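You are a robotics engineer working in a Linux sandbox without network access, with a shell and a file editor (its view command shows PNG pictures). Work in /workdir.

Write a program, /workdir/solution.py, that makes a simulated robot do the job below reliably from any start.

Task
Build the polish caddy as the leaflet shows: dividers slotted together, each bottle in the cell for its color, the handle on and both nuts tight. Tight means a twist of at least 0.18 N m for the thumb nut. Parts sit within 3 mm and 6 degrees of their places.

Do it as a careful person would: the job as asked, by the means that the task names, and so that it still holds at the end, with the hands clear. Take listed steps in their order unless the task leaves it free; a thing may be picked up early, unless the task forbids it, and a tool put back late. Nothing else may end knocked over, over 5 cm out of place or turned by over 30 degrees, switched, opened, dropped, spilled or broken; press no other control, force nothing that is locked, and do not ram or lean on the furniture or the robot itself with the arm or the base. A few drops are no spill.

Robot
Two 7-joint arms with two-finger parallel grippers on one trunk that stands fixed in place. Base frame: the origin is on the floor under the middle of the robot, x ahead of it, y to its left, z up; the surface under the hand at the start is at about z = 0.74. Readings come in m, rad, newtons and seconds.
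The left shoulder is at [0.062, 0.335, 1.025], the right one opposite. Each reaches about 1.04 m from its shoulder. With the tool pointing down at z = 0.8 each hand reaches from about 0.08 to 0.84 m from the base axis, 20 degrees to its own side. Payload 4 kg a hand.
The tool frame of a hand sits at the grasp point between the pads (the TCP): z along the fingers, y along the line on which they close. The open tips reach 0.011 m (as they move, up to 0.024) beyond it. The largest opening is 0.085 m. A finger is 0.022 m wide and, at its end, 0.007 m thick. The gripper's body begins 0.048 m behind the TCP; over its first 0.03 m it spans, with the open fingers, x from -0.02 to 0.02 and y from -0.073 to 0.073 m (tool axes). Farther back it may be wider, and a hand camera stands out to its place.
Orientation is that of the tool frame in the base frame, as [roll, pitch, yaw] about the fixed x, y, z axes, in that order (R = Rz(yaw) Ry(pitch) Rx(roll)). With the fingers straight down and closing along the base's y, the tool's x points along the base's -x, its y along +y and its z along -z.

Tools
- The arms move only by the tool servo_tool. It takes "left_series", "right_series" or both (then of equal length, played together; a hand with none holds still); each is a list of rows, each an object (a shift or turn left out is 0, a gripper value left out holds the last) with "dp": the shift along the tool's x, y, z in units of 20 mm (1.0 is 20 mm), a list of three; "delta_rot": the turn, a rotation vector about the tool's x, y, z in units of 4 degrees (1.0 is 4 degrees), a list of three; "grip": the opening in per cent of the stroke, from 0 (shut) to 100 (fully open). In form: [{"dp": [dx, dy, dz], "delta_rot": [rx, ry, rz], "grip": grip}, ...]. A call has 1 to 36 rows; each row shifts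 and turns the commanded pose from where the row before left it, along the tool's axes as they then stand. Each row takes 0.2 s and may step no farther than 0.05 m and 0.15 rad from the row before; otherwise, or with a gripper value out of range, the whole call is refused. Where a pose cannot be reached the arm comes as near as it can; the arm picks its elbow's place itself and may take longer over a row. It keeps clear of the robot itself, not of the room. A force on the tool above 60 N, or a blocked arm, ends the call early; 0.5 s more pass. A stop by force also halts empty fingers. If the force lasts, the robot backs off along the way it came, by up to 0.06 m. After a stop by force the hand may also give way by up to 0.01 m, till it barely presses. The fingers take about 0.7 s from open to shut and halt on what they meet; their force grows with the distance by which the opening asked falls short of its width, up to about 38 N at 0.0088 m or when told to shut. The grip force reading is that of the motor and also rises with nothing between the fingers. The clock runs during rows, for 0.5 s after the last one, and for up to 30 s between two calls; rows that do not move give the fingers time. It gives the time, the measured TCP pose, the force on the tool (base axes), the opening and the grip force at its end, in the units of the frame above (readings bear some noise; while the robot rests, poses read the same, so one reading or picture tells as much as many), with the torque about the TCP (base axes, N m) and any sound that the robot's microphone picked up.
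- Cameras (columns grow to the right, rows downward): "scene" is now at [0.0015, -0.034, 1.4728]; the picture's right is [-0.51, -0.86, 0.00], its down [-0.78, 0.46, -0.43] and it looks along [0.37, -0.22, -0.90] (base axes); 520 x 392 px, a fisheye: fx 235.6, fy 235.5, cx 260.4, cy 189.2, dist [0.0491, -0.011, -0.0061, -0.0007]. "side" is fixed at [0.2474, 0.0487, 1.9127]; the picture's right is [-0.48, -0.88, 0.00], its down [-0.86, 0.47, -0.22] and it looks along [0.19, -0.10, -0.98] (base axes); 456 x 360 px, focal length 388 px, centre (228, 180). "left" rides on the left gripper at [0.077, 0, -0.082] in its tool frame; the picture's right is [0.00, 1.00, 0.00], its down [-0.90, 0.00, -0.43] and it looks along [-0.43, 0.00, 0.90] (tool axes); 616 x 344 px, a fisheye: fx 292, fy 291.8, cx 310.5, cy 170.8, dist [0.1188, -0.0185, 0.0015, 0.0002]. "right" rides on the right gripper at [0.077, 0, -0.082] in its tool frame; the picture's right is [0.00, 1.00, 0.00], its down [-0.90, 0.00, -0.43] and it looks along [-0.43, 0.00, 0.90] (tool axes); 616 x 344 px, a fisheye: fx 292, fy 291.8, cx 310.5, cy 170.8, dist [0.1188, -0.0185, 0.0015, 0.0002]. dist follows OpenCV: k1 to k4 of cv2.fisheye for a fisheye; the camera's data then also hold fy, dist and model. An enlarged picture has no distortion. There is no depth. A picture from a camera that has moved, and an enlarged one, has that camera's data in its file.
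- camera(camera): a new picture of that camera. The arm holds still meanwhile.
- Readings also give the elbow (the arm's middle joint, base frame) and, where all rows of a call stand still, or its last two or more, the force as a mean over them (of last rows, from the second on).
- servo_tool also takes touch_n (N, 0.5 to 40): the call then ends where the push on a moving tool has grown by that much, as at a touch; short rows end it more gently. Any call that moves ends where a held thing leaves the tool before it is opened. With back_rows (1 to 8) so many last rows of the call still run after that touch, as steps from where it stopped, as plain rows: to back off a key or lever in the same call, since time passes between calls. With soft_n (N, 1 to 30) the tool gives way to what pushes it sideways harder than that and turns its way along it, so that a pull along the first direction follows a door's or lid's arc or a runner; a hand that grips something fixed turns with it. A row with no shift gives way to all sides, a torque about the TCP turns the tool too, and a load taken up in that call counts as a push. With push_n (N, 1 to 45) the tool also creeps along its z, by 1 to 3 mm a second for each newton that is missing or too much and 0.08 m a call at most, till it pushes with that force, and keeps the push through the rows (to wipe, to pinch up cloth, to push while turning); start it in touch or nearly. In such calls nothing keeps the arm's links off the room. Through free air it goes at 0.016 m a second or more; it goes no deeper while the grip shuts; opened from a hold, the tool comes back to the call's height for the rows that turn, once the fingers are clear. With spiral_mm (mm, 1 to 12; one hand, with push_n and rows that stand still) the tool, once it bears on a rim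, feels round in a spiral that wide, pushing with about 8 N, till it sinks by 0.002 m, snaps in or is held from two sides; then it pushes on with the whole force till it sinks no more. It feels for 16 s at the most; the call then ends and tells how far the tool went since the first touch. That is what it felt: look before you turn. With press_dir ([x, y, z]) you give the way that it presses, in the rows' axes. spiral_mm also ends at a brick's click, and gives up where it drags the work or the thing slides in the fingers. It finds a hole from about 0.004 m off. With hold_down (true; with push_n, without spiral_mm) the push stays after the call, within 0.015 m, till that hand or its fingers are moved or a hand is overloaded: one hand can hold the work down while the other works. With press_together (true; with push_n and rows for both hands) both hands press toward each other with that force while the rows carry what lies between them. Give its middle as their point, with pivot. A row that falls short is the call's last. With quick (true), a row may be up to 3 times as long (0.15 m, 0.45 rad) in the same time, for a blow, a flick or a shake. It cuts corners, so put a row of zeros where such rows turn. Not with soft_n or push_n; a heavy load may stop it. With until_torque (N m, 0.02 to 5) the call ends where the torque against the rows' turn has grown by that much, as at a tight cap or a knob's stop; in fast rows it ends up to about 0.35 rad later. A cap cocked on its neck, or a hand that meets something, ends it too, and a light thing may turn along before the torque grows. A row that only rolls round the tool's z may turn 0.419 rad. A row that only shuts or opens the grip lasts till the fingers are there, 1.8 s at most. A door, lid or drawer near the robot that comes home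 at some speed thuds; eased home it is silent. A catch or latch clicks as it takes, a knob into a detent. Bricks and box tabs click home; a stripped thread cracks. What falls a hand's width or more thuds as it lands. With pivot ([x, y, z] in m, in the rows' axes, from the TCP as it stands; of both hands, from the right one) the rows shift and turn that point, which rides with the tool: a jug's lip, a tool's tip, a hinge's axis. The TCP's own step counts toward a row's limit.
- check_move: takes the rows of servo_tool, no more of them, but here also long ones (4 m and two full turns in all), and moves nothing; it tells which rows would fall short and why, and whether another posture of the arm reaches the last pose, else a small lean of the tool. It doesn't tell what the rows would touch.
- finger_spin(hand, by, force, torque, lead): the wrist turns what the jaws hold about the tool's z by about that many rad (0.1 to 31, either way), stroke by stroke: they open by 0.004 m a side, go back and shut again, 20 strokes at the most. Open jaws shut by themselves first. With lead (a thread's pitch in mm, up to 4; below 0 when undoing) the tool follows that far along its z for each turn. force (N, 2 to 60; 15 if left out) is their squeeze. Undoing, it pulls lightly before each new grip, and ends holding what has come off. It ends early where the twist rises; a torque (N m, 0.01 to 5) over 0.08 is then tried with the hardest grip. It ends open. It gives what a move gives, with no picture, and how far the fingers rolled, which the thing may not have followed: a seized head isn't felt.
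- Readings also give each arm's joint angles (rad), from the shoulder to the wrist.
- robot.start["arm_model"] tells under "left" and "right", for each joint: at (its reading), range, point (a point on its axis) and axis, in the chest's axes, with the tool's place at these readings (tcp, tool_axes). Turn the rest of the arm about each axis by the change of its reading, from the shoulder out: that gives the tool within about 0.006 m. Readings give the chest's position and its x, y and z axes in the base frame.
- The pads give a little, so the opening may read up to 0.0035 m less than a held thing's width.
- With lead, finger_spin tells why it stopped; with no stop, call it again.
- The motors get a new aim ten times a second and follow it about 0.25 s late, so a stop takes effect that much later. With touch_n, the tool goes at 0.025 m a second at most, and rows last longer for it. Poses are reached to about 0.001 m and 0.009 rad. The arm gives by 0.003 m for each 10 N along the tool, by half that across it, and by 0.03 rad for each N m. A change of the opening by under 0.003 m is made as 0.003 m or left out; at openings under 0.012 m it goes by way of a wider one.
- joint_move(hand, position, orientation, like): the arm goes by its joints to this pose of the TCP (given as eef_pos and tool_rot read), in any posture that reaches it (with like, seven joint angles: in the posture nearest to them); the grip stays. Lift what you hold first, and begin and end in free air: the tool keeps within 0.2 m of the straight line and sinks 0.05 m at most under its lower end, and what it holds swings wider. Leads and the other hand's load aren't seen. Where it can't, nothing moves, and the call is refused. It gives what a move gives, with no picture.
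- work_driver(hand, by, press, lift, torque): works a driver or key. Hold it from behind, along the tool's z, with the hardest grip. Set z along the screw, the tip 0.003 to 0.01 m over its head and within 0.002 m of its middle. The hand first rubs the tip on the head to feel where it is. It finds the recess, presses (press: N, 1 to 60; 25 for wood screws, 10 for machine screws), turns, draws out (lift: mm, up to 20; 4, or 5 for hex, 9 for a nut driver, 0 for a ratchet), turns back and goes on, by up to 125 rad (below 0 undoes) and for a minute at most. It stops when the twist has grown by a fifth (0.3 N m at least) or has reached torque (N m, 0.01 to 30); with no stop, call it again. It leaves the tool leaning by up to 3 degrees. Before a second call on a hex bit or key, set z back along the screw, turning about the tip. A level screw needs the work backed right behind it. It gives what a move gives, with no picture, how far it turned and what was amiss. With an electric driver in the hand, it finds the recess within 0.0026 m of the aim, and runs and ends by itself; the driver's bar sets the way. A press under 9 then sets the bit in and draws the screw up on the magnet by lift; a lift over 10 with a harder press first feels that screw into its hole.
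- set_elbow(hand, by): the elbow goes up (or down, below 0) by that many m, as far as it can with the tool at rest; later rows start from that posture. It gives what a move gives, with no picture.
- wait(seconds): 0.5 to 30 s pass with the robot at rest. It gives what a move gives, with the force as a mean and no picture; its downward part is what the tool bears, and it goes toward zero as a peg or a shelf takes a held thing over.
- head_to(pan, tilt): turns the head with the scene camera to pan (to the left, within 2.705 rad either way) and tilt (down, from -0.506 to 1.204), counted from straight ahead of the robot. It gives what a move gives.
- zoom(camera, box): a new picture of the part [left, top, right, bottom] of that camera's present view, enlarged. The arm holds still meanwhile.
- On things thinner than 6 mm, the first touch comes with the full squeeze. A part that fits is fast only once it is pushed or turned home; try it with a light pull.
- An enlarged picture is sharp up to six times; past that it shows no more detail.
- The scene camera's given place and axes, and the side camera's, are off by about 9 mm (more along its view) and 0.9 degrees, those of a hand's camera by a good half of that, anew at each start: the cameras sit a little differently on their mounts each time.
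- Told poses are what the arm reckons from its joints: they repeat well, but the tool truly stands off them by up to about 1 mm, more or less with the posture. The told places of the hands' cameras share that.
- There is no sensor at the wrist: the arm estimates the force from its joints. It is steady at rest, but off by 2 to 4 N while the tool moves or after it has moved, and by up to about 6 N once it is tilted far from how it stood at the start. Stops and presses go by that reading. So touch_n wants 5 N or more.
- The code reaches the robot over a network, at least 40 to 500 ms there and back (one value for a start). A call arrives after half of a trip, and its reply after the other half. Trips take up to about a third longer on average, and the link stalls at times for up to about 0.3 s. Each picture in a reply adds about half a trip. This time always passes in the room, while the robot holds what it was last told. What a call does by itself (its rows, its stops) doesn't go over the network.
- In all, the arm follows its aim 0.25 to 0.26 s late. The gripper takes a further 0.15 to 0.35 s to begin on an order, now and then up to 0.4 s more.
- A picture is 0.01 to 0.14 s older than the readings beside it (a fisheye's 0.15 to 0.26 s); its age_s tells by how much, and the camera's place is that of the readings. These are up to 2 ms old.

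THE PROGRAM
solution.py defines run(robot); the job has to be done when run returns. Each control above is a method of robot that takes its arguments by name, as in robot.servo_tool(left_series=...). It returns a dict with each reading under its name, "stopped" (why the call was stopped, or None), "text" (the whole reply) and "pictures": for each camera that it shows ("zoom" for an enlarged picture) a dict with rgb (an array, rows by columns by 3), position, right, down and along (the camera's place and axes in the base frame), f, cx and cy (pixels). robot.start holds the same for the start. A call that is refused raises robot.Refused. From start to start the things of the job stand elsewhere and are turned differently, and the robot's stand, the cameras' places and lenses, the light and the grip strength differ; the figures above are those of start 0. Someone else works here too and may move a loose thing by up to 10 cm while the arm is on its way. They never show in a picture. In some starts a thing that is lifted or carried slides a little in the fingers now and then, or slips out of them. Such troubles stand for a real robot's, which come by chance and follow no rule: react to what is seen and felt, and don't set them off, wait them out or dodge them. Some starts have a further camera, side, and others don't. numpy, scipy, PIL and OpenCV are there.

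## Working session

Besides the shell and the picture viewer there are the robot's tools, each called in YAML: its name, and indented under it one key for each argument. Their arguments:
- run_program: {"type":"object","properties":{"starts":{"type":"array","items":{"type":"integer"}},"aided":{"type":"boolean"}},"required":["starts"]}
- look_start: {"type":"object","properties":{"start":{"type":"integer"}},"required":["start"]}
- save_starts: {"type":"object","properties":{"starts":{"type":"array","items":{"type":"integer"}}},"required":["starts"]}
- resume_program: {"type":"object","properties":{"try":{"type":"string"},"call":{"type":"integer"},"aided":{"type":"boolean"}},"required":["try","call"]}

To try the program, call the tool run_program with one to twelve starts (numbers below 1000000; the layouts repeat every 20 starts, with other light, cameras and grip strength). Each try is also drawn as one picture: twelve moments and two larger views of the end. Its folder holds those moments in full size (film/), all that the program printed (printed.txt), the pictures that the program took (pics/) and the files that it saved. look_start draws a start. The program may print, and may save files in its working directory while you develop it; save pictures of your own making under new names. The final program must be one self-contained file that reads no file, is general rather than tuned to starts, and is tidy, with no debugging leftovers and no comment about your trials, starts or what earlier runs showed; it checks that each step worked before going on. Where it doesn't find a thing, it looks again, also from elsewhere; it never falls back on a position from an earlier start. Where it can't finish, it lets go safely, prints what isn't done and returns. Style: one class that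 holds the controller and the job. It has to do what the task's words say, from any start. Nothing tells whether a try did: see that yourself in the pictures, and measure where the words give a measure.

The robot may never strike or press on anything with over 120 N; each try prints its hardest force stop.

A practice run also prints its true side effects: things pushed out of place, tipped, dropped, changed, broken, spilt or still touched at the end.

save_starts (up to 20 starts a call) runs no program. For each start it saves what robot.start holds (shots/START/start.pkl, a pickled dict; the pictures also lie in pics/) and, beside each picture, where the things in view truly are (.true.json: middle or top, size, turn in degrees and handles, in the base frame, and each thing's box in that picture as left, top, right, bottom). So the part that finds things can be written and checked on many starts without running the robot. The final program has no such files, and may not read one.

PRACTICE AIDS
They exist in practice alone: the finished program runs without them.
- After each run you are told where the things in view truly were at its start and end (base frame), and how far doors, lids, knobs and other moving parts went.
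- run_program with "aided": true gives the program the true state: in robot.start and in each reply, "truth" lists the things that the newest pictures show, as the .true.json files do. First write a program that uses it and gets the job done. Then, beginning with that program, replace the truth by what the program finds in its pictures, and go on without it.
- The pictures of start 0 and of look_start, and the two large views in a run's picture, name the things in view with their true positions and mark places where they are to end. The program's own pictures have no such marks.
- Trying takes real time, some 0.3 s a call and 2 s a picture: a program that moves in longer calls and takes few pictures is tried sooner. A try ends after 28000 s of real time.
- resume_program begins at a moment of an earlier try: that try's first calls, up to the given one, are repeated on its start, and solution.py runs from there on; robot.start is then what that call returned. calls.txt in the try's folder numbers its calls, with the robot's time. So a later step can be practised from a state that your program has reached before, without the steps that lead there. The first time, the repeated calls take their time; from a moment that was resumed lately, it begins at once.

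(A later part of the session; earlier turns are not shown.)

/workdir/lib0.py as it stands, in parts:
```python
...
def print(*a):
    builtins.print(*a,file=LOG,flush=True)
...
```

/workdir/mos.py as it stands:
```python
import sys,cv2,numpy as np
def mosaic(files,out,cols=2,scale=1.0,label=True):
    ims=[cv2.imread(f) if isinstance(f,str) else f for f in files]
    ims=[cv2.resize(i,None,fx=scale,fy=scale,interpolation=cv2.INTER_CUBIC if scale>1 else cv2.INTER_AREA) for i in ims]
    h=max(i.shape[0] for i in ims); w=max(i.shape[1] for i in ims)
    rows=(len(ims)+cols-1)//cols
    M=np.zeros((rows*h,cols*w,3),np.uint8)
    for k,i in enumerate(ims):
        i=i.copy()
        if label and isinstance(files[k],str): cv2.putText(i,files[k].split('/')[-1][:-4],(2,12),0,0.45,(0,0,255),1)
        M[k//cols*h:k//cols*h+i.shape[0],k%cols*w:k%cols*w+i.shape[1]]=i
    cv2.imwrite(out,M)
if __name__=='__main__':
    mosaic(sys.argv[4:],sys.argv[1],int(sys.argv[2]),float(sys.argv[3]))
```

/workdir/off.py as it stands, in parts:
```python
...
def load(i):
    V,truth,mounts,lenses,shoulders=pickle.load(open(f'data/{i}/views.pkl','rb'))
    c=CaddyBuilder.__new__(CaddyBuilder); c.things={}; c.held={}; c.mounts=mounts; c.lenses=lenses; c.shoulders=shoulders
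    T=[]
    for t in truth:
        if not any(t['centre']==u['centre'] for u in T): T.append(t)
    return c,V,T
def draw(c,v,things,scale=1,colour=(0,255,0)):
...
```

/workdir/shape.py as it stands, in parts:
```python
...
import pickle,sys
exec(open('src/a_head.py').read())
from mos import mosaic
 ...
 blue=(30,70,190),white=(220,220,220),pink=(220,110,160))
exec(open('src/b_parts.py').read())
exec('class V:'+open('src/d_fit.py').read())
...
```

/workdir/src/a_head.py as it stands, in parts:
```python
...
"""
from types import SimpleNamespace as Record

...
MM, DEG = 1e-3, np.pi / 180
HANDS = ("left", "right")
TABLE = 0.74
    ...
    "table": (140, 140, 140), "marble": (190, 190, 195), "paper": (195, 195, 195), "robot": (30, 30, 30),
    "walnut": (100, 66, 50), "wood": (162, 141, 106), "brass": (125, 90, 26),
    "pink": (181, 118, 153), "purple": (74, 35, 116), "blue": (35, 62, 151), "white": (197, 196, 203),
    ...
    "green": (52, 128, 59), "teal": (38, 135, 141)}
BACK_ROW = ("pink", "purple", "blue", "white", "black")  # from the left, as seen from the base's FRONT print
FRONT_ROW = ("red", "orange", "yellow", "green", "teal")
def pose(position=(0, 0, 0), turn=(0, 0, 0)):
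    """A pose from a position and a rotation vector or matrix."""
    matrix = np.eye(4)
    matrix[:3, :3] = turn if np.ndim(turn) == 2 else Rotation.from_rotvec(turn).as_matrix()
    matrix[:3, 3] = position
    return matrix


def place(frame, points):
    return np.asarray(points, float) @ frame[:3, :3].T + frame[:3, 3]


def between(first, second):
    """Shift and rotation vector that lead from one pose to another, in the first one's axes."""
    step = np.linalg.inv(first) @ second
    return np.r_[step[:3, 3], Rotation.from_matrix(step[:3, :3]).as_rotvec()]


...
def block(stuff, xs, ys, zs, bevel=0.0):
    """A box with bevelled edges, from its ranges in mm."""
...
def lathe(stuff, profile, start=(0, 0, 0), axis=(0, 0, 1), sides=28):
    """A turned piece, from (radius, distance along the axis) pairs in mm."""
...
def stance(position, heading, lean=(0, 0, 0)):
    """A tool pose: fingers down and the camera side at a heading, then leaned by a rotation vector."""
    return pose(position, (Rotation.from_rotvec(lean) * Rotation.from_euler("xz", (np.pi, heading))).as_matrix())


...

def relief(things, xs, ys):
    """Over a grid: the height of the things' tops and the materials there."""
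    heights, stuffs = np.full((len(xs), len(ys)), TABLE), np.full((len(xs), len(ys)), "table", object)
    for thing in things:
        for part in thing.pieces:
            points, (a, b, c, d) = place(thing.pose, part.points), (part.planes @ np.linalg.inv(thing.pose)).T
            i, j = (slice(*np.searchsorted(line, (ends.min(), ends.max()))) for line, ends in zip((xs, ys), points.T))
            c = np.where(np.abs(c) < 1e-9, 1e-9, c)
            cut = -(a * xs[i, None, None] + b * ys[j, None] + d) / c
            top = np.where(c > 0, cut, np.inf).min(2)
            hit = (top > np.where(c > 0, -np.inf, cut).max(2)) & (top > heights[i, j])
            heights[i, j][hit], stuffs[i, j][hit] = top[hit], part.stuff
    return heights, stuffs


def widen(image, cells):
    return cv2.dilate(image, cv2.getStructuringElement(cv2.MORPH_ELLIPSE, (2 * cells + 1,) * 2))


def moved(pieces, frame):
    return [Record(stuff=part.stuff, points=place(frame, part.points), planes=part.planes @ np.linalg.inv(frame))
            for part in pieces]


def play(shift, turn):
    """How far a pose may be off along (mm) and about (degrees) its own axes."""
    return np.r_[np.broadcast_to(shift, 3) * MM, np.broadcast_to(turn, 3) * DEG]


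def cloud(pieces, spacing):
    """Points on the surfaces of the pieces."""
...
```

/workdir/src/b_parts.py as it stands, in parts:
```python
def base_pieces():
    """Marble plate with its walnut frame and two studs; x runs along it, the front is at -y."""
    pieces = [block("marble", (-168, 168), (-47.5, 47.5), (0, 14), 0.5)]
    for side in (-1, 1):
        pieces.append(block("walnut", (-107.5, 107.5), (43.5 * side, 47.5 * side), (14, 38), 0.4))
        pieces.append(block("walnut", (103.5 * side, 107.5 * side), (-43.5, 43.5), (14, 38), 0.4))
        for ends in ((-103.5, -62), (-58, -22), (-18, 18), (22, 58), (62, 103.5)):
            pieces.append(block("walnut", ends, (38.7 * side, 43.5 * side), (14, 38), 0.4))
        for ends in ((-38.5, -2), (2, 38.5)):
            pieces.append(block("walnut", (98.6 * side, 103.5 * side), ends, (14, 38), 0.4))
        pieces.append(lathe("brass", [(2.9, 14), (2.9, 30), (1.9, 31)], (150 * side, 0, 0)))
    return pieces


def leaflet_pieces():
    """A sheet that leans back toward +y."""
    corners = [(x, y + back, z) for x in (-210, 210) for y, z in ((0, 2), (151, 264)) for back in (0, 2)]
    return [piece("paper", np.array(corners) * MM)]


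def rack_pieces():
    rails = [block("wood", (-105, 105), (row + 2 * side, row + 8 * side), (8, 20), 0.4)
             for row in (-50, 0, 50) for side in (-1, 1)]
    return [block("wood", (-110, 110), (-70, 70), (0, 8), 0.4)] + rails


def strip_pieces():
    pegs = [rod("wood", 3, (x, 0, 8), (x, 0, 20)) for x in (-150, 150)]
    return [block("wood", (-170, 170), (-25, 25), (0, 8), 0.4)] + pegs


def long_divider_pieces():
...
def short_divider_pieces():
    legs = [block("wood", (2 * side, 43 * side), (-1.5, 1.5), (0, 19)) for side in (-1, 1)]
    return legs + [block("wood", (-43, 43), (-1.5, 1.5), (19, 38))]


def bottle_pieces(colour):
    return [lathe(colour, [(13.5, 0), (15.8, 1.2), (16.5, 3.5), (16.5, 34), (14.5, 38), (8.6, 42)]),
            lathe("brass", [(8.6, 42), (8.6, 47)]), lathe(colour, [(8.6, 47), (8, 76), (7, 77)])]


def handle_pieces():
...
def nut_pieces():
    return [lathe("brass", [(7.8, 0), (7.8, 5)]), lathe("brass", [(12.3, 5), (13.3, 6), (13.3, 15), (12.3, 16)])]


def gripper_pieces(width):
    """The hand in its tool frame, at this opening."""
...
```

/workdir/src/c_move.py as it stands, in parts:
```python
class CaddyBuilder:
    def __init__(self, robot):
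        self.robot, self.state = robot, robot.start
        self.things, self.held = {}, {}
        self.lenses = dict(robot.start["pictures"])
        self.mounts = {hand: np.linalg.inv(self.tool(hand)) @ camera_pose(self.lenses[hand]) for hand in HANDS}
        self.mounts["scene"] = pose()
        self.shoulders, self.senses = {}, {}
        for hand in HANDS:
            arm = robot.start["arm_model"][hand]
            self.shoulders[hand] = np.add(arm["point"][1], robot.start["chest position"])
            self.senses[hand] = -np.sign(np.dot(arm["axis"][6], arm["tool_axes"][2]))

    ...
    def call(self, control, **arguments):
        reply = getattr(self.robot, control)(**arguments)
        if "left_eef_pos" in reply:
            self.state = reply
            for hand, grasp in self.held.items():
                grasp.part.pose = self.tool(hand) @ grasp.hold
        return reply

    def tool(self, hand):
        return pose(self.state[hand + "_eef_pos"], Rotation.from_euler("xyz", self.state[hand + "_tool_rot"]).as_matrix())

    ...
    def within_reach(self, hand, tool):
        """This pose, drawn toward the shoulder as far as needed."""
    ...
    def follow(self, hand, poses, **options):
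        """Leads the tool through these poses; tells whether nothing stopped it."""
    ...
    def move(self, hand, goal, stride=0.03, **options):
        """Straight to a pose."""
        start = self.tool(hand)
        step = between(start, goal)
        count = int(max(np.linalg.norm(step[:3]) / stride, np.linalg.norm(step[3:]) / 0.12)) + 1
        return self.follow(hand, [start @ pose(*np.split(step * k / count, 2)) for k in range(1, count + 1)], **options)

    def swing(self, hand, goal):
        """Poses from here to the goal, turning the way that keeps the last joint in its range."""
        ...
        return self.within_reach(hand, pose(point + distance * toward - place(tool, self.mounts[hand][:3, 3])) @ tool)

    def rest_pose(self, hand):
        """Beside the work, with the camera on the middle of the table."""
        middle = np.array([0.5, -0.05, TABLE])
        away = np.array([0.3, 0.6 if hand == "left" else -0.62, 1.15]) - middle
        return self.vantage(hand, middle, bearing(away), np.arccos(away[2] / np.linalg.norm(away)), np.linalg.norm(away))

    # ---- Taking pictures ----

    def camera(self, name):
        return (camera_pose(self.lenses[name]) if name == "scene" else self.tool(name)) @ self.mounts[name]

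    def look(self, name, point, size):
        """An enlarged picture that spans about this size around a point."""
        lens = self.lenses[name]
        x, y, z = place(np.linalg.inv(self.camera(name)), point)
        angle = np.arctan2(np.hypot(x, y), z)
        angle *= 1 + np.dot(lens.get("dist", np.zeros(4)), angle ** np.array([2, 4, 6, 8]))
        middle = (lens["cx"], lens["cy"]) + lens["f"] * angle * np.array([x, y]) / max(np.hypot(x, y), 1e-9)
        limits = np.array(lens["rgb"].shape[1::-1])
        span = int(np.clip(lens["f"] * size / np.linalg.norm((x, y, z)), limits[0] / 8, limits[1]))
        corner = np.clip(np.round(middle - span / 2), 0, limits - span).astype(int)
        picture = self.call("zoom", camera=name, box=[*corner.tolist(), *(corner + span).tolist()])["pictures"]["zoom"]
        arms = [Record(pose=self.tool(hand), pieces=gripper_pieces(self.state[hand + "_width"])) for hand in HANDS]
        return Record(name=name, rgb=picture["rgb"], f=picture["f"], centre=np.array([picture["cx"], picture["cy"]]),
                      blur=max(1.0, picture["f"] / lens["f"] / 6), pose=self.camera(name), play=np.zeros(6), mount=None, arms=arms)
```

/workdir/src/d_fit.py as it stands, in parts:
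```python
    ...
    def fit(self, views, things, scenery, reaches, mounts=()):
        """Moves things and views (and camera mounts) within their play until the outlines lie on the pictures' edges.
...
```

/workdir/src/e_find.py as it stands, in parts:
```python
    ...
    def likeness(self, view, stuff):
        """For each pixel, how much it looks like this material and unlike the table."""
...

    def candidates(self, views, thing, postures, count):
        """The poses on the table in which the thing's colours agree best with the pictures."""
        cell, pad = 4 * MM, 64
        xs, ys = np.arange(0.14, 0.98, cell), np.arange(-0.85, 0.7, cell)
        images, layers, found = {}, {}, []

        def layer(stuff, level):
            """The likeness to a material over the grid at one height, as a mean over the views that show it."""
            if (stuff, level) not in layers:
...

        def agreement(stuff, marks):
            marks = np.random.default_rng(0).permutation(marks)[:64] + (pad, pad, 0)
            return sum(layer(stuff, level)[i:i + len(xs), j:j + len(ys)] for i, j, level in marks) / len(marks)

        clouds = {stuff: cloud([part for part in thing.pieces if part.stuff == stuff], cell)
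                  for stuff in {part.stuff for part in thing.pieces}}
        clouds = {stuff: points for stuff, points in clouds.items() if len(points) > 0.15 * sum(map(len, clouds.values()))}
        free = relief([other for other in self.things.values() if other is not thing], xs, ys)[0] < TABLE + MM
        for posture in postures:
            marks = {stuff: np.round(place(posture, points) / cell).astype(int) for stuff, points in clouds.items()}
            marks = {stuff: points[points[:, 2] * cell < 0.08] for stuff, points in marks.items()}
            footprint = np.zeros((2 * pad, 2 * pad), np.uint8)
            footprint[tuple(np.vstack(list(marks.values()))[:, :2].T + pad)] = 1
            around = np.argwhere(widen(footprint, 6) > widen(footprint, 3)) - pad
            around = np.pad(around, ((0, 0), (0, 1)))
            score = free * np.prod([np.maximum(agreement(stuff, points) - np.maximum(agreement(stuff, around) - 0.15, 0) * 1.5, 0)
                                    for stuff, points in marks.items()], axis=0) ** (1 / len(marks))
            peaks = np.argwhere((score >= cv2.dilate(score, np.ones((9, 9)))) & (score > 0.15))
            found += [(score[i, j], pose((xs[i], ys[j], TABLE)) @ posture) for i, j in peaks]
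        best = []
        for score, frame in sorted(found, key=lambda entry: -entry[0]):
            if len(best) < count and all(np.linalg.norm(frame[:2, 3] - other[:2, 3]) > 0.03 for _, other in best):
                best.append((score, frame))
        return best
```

View /workdir/v/a.png

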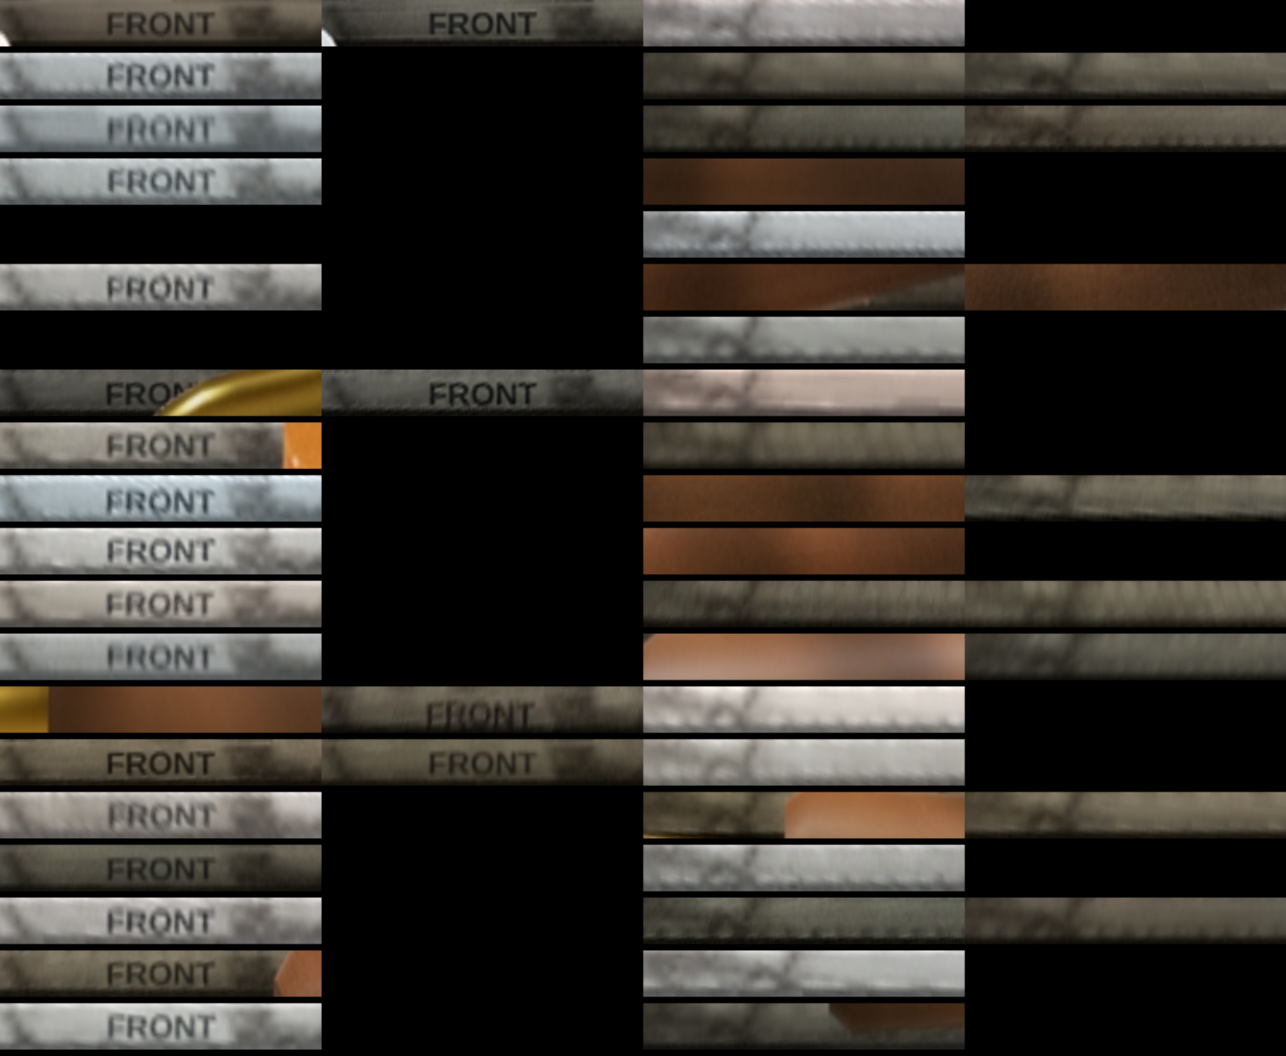

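```bash
cd /workdir && python3 - <<'EOF'
s=open('src/a_head.py').read()
a=s.index('def relief'); b=s.index('def widen')
s=s[:a]+'''def relief(things, xs, ys):
    """The height of the things' tops above the table, over a grid."""
    heights = np.zeros((len(xs), len(ys)), np.float32)
    for thing in things:
        for part in thing.pieces:
            points, (a, b, c, d) = place(thing.pose, part.points), (part.planes @ np.linalg.inv(thing.pose)).T
            i, j = (slice(*np.searchsorted(line, (ends.min(), ends.max()))) for line, ends in zip((xs, ys), points.T))
            c = np.where(np.abs(c) < 1e-9, 1e-9, c)
            cut = -(a * xs[i, None, None] + b * ys[j, None] + d) / c
            top, bottom = np.where(c > 0, cut, np.inf).min(2), np.where(c > 0, -np.inf, cut).max(2)
            heights[i, j] = np.maximum(heights[i, j], np.where(top > bottom, top - TABLE, 0))
    return heights


'''+s[b:]
s=s.replace('"walnut": (100, 66, 50),','"walnut": (100, 66, 50), "groove": (30, 22, 18),')
s=s.replace("BACK_ROW =","MAP_X, MAP_Y = np.arange(0, 1.2, MM), np.arange(-1, 0.9, MM)\nMARGINS = (1, 3, 5, 8, 12)  # mm of room round the hand\nBACK_ROW =")
s+='''

def lifted(frame, height):
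    return pose((0, 0, height)) @ frame


def spins(count, span=2 * np.pi, first=0.0):
    """Poses turned about z in even steps."""
    return [pose(turn=(0, 0, first + span * k / count)) for k in range(count)]
'''
open('src/a_head.py','w').write(s)
s=open('src/b_parts.py').read()
s=s.replace('''        pieces.append(lathe("brass", [(2.9, 14)''','''        pieces += [block("groove", (x - 2, x + 2), (43.3 * side, 43.5 * side), (14, 37)) for x in (-60, -20, 20, 60)]
        pieces.append(block("groove", (103.3 * side, 103.5 * side), (-2, 2), (14, 37)))
        pieces.append(lathe("brass", [(2.9, 14)''')
s+='''

def grasp(point, pad, pitch=0, roll=0):
    """The tool's pose in a part's frame: the pads, this far (mm) beyond the TCP, meet a point of the part."""
    lean = pose(turn=(roll * DEG, 0, 0)) @ pose(turn=(0, pitch * DEG, 0))
    return stance(np.multiply(point, MM), 0) @ lean @ pose((0, 0, -pad * MM))


def make_parts():
    """The parts in the leaflet's order.

    goal: the part's pose on the base. depth: how far it slides in. slack: how far off it may come down.
    width and opening: of the fingers when they hold it and when they come for it.
    """
    def part(name, kind, pieces, goal, turn=0.0, **more):
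        return Record(name=name, kind=kind, pieces=pieces, goal=pose(np.multiply(goal, MM), (0, 0, turn)),
                      seat=None, play=play((15, 15, 0), (0, 0, 3)), **more)

    pitches = range(-40, 41, 10)
    divider = dict(symmetries=spins(2), depth=24 * MM, slack=0.3 * MM, width=3 * MM, opening=24 * MM)
    parts = [part("long divider", "divider", long_divider_pieces(), (0, 0, 14), **divider,
                  grasps=[grasp((40, 0, 29), 14, pitch) for pitch in pitches])]
    parts += [part(f"short divider {k + 1}", "divider", short_divider_pieces(), (x, 0, 14), np.pi / 2, **divider,
                   grasps=[grasp((along, 0, 29), 14, pitch) for along in (-19, 19) for pitch in pitches])
              for k, x in enumerate((-60, -20, 20, 60))]
    parts += [part(f"{colour} bottle", "bottle", bottle_pieces(colour), (40 * k - 80, y, 14),
                   symmetries=spins(24), depth=38 * MM, slack=0.8 * MM, width=16.6 * MM, opening=50 * MM,
                   grasps=[grasp((0, 0, 64), 13, pitch) for pitch in (-30, -15, 0, 10, 20, 30, 40, 50)])
              for row, y in ((BACK_ROW, 20), (FRONT_ROW, -20)) for k, colour in enumerate(row)]
    parts.append(part("handle", "handle", handle_pieces(), (0, 0, 14),
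                      symmetries=spins(2), depth=17 * MM, slack=0.5 * MM, width=17.6 * MM, opening=50 * MM,
                      grasps=[grasp((0, 0, 125), 8, pitch, roll) for pitch in (-20, 0, 20) for roll in (-20, 0, 20)]))
    parts += [part(f"nut {k + 1}", "nut", nut_pieces(), (x, 0, 18), turn,
                   symmetries=spins(24), depth=13 * MM, slack=0.4 * MM, width=26.2 * MM, opening=55 * MM,
                   grasps=[grasp((0, 0, 11.5), 18, -15)])
              for k, (x, turn) in enumerate(((150, 0), (-150, np.pi)))]
    return parts
'''
open('src/b_parts.py','w').write(s)

s=open('src/c_move.py').read()
a=s.index('    def look(')
s=s[:a]+'''    def look(self, name, points, margin):
        """An enlarged picture of these points and of this much around them."""
        lens = self.lenses[name]
        local = place(np.linalg.inv(self.camera(name)), np.reshape(points, (-1, 3)))
        aside = np.maximum(np.linalg.norm(local[:, :2], axis=1, keepdims=True), 1e-9)
        angle = np.minimum(np.arctan2(aside, local[:, 2:]), 1.3)
        angle *= 1 + (lens.get("dist", 0) * angle ** np.array([2, 4, 6, 8])).sum(1, keepdims=True)
        uv = (lens["cx"], lens["cy"]) + lens["f"] * angle * local[:, :2] / aside
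        border, size = lens["f"] * margin / np.linalg.norm(local, axis=1, keepdims=True), np.array(lens["rgb"].shape[1::-1])
        low, high = np.clip([(uv - border).min(0), (uv + border).max(0)], 0, size)
        span = int(np.clip((high - low).max(), size[0] / 7, size[1]))
        corner = np.clip(np.round((low + high - span) / 2), 0, size - span).astype(int)
        picture = self.call("zoom", camera=name, box=[*corner.tolist(), *(corner + span).tolist()])["pictures"]["zoom"]
        return Record(name=name, rgb=picture["rgb"], f=picture["f"], centre=np.array([picture["cx"], picture["cy"]]),
                      blur=max(1.0, picture["f"] / lens["f"] / 6), pose=self.camera(name), play=play(3, 0.3), mount=None,
                      arms=[Record(pose=self.tool(hand), pieces=gripper_pieces(self.state[hand + "_width"])) for hand in HANDS])
'''
s=s.replace('''    # ---- Taking pictures ----
''','''    def terrain(self, without, margins):
        """Height maps in mm of everything but one thing, grown by each of these margins."""
        heights = relief([thing for thing in self.things.values() if thing is not without], MAP_X, MAP_Y) / MM
        return [widen(np.uint8(np.minimum(heights + (heights > 0) * margin / 2, 255)), margin) for margin in margins]

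    @staticmethod
    def headroom(heights, points):
        """How far the lowest of these points stays above a height map."""
        cells = np.clip((points[:, :2] - (MAP_X[0], MAP_Y[0])) / MM, 0, np.subtract(heights.shape, 1)).astype(int)
        return (points[:, 2] - TABLE - heights[cells[:, 0], cells[:, 1]] * MM).min()

    def travel(self, hand, goal):
        """Straight up, over everything in the way and straight down to the goal."""
        grip = self.held.get(hand)
        points = hand_cloud(round(self.state[hand + "_width"], 3))
        if grip:
            points = np.vstack([points, place(grip.hold, cloud(grip.part.pieces, 4 * MM))])
        heights = np.maximum(self.terrain(grip and grip.part, [20])[0], 80)
        path = self.swing(hand, goal)
        level = max(tool[2, 3] - self.headroom(heights, place(tool, points)) for tool in path) + 8 * MM
        path = [self.within_reach(hand, lifted(tool, max(level - tool[2, 3], 0))) for tool in path]
        return ((level < self.tool(hand)[2, 3] or self.move(hand, path[0])) and self.follow(hand, path[1:])
                and (level < goal[2, 3] or self.move(hand, goal)))

    def rest(self, hand):
        goal = self.rest_pose(hand)
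        if np.linalg.norm(between(self.tool(hand), goal)[:3]) > 0.02:
            self.travel(hand, goal)

    # ---- Taking pictures ----
''')
s=s.replace("        self.things, self.held = {}, {}\n","        self.parts = make_parts()\n        self.things, self.held = {}, {}\n")
s=s.replace('''            for hand, grasp in self.held.items():
                grasp.part.pose = self.tool(hand) @ grasp.hold''','''            for hand, grip in self.held.items():
                grip.part.pose = self.tool(hand) @ grip.hold''')
open('src/c_move.py','w').write(s)

s=open('src/b_parts.py').read()
s=s.replace('''def grasp(point''','''@lru_cache(maxsize=None)
def hand_cloud(width):
    return np.vstack([cloud([part], max(3 * MM, np.ptp(part.points, axis=0).max() / 18)) for part in gripper_pieces(width)])


def grasp(point''')
open('src/b_parts.py','w').write(s)
s=open('src/a_head.py').read()
s=s.replace("from types import","from functools import lru_cache\nfrom types import")
open('src/a_head.py','w').write(s)

s=open('src/e_find.py').read()
s=s.replace("free = relief([other for other in self.things.values() if other is not thing], xs, ys)[0] < TABLE + MM","free = relief(others, xs, ys) < MM")
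s=s.replace("def candidates(self, views, thing, postures, count):","def candidates(self, views, thing, postures, others):")
s=s.replace('''        for score, frame in sorted(found, key=lambda entry: -entry[0]):
            if len(best) < count and all(np.linalg.norm(frame[:2, 3] - other[:2, 3]) > 0.03 for _, other in best):
                best.append((score, frame))
        return best
''','''        for _, frame in sorted(found, key=lambda entry: -entry[0]):
            if len(best) < 6 and all(np.linalg.norm(frame[:2, 3] - other[:2, 3]) > 0.025 for other in best):
                best.append(frame)
        return best

    def settle(self, views, thing, frame, others, reach):
        """A copy of the thing, fitted to the pictures from this pose on."""
        trial = Record(pieces=thing.pieces, pose=frame, play=thing.play)
        views = [Record(**vars(view)) for view in views]
        self.fit(views, [trial], others, np.geomspace(reach, 1.5 * MM, 5))
        return trial

    def locate(self, views, thing, postures, least=0.55):
        """Searches the table for a thing and notes it where it fits best."""
        others = [other for other in self.things.values() if other is not thing and getattr(other, "on", None) is not thing]
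        best = Record(match=least)
        for frame in self.candidates(views, thing, postures, others):
            trial = self.settle(views, thing, frame, others, 14 * MM)
            if trial.seen > 20 and trial.match > best.match:
                best = trial
            if best.match > 0.72:
                break
        if best.match > least:
            thing.pose, self.things[thing.name] = best.pose, thing
        return best.match > least
''')
open('src/e_find.py','w').write(s)
EOF
cat > u4.py <<'EOF'
from off import *
racked=moved(long_divider_pieces(),pose((0,.05,.008)))+sum([moved(short_divider_pieces(),pose((x,y,.008))) for x in (-.058,.058) for y in (0,-.05)],[])
stand=strip_pieces()+moved(handle_pieces(),pose((0,0,.008)))
items=[('base',base_pieces(),spins(30,np.pi)),('rack',rack_pieces()+racked,spins(30,np.pi,-np.pi)),('leaflet',leaflet_pieces(),spins(24,2*np.pi/3,-5*np.pi/6)),('strip',stand,spins(45,np.pi))]+[(n,bottle_pieces(n),[pose()]) for n in BACK_ROW+FRONT_ROW]+[('nut0',nut_pieces(),[pose()]),('nut1',nut_pieces(),[pose()])]
ims=[]
for i in map(int,sys.argv[1:]):
    c,_,T=load(i); V,bp=pickle.load(open(f'v/cal_{i}.pkl','rb'))
    views=[v for v in V if v.tag in('scene','rest_left','rest_right')]
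    for v in views: v.play=play(3,0.3); v.mount=None
    line=f'{i}'; t0=time.time(); log=[]
    old=c.settle
    def settle(*a):
        t=old(*a); log.append(f'{t.match*100:.0f}'); return t
    c.settle=settle
    worst=0
    for name,pieces,post in items:
        t=Record(name=name,pieces=pieces,play=play((20,20,0),(0,0,8))); log.clear()
        ok=c.locate(views,t,post); line+=f' {name[:3]}'+('' if ok else '!!!')+' '+','.join(log)
        if ok and name in BACK_ROW+FRONT_ROW: worst=max(worst,min(np.linalg.norm(t.pose[:2,3]-u['centre'][:2]) for u in T if 'bottle' in u['name']))
        if ok and name=='rack':
            log.clear(); old2=c.settle(views,t,t.pose@pose(turn=(0,0,np.pi)),[],3*MM); c.settle(views,t,t.pose,[],3*MM); line+=' flip '+'/'.join(log)
    print(line,f'worst {worst*1e3:.0f} {time.time()-t0:.0f}s',flush=True)
    pickle.dump({k:t.pose for k,t in c.things.items()},open(f'v/found_{i}.pkl','wb'))
    ims+=[draw(c,v,c.things.values()) for v in views[:4]]
mosaic(ims[:16],'v/a.png',4,0.8)
EOF
(python3 u4.py 0 1 2 3 4 5 6 7 8 9 > v/o1.txt & python3 u4.py 10 11 12 13 14 15 16 17 19 > v/o2.txt; wait); cat v/o1.txt v/o2.txt
```

```text
0 bas 90 rac 92 flip 71/82 lea 27,17,44,17,47,56 str 90 pin 86 pur 79 blu 77 whi!!! 5,17,2,21,31,5 bla 80 red 65,11 ora 90 yel 81 gre 79 tea 69 nut 97 nut 96 worst 3 9s
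1 bas 75 rac 87 flip 77/88 lea 95 str 78 pin 86 pur 73 blu 81 whi 84 bla 76 red 68 ora 87 yel 84 gre 83 tea 75 nut 96 nut 90 worst 1 7s
2 bas 78 rac!!! 28,16,6,23,5,44 lea 24,92 str 84 pin 78 pur 55 blu 65 whi 1,12,71,1,2,13 bla 59,8,0,0,3,99 red 59 ora 92 yel 92 gre!!! 49 tea 66 nut 97 nut 98 worst 2 8s
3 bas 74 rac 93 flip 87/93 lea 96 str 81 pin 84 pur 70 blu 68 whi 92 bla 73 red 75 ora 87 yel 85 gre 84 tea 73 nut 96 nut 91 worst 3 7s
4 bas 81 rac 88 flip 81/88 lea 95 str 82 pin 94 pur 77 blu 78 whi 88 bla 75 red 82 ora 90 yel 95 gre 88 tea 68 nut 99 nut 99 worst 2 7s
5 bas 79 rac 81 flip 73/81 lea 7,90 str 80 pin 88 pur 63,18 blu 73 whi 66,2,5,7,1,1 bla 78 red 71 ora 79 yel 85 gre 70 tea 64,11 nut 93 nut 82 worst 3 8s
6 bas 73 rac 98 flip 87/97 lea 93 str 78 pin 95 pur 76 blu 69 whi 88 bla 66,0,0,0,0,0 red 70 ora 97 yel 92 gre 87 tea 78 nut 91 nut 94 worst 3 8s
7 bas 89 rac 89 flip 80/88 lea!!! 39,45,5,49,46,3 str 88 pin 78 pur 85 blu 89 whi 1,9,20,82 bla 78 red 76 ora 93 yel 98 gre 82 tea 64 nut 95 nut 88 worst 2 9s
8 bas 72,32,17,10,26,29 rac 93 flip 86/93 lea 94 str 73 pin 93 pur 62 blu 76 whi 89 bla 66,0,0,0,0,0 red 67 ora 74 yel 89 gre 82 tea 73 nut 89 nut 87 worst 2 9s
9 bas 84 rac 85 flip 87/84 lea!!! 17,4,41,5,4,48 str 87 pin 91 pur 71 blu 90 whi!!! 6,2,34,10,4,2 bla 86 red 71,21 ora 96 yel 98 gre 95 tea 79 nut 97 nut 98 worst 4 9s
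10 bas 86 rac 94 flip 85/94 lea 9,95 str 82 pin 89 pur 83 blu 75 whi 86 bla 77 red 74 ora 94 yel 92 gre 75 tea 75 nut 97 nut 91 worst 6 9s
11 bas 72 rac!!! 7,6,4,11,8,8 lea 93 str 78 pin 69 pur 70 blu 69 whi!!! 6,3,3,2,15,8 bla 69,0,0,11,0,1 red 73 ora 84 yel 91 gre 77 tea 67 nut 91 nut 94 worst 2 9s
12 bas 74 rac 87 flip 81/86 lea 8,92 str 80 pin 85 pur 68 blu 75 whi!!! 5,12,7,6,3,2 bla 63,0,0,4,7,0 red!!! 52 ora 80 yel 88 gre 70 tea 62 nut 90 nut 80 worst 5 8s
13 bas 74 rac!!! 15,7,19,7,5,7 lea 8,88 str 80 pin 77 pur 65 blu 83 whi 92 bla 0,0,77 red 65,19 ora 92 yel 95 gre 73 tea 70 nut 96 nut 100 worst 5 8s
14 bas 80 rac 76 flip 77/77 lea!!! 3,5,4,5,3,2 str 82 pin 91 pur 71 blu 70 whi!!! 3,2,2,4,8,5 bla 60,0,0,5,5,0 red 66 ora 88 yel 86 gre 80 tea 61 nut 95 nut 96 worst 3 9s
15 bas 76 rac!!! 55,13,7,9,40,11 lea 91 str 78 pin 82 pur 66 blu 72 whi 84 bla 0,74 red 66 ora 73 yel 91 gre 75 tea 76 nut 92 nut 98 worst 2 8s
16 bas 80 rac 65,6,7,17,5,14 flip 52/62 lea 90 str 85 pin 93 pur 69 blu 85 whi 90 bla 78 red 81 ora 87 yel 91 gre 88 tea 68 nut 92 nut 94 worst 5 8s
17 bas 83 rac 89 flip 73/89 lea 17,13,10,9,95 str 80 pin 88 pur 70 blu 81 whi 88 bla 77 red 92 ora 91 yel 92 gre 81 tea 71 nut 97 nut 97 worst 4 8s
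19 bas 74 rac 57,68,6,5,16,7 flip 70/74 lea 2,89 str 79 pin 89 pur 70 blu 74 whi 83 bla!!! 0,52,0,9,0,0 red 66 ora 92 yel 86 gre 72,18 tea 63 nut 97 nut 93 worst 3 10s
```

```bash
cd /workdir && cat > u6.py <<'EOF'
from off import *
ims=[]
for i,stuff in ((0,'white'),(11,'wood'),(14,'white'),(19,'black')):
    c,_,T=load(i); V,bp=pickle.load(open(f'v/cal_{i}.pkl','rb'))
    views=[v for v in V if v.tag in('scene','rest_left','rest_right')]
    for k in ((0,3,4) if stuff=='wood' else (1,3,4)):
        v=views[k]; L=c.likeness(v,stuff)
        ims+=[cv2.resize(v.rgb[:,:,::-1],(320,320)),cv2.resize(np.repeat(np.uint8(L*255)[:,:,None],3,2),(320,320))]
mosaic(ims,'v/a.png',6,1)
EOF
python3 u6.py
```

```text
(no output)
```

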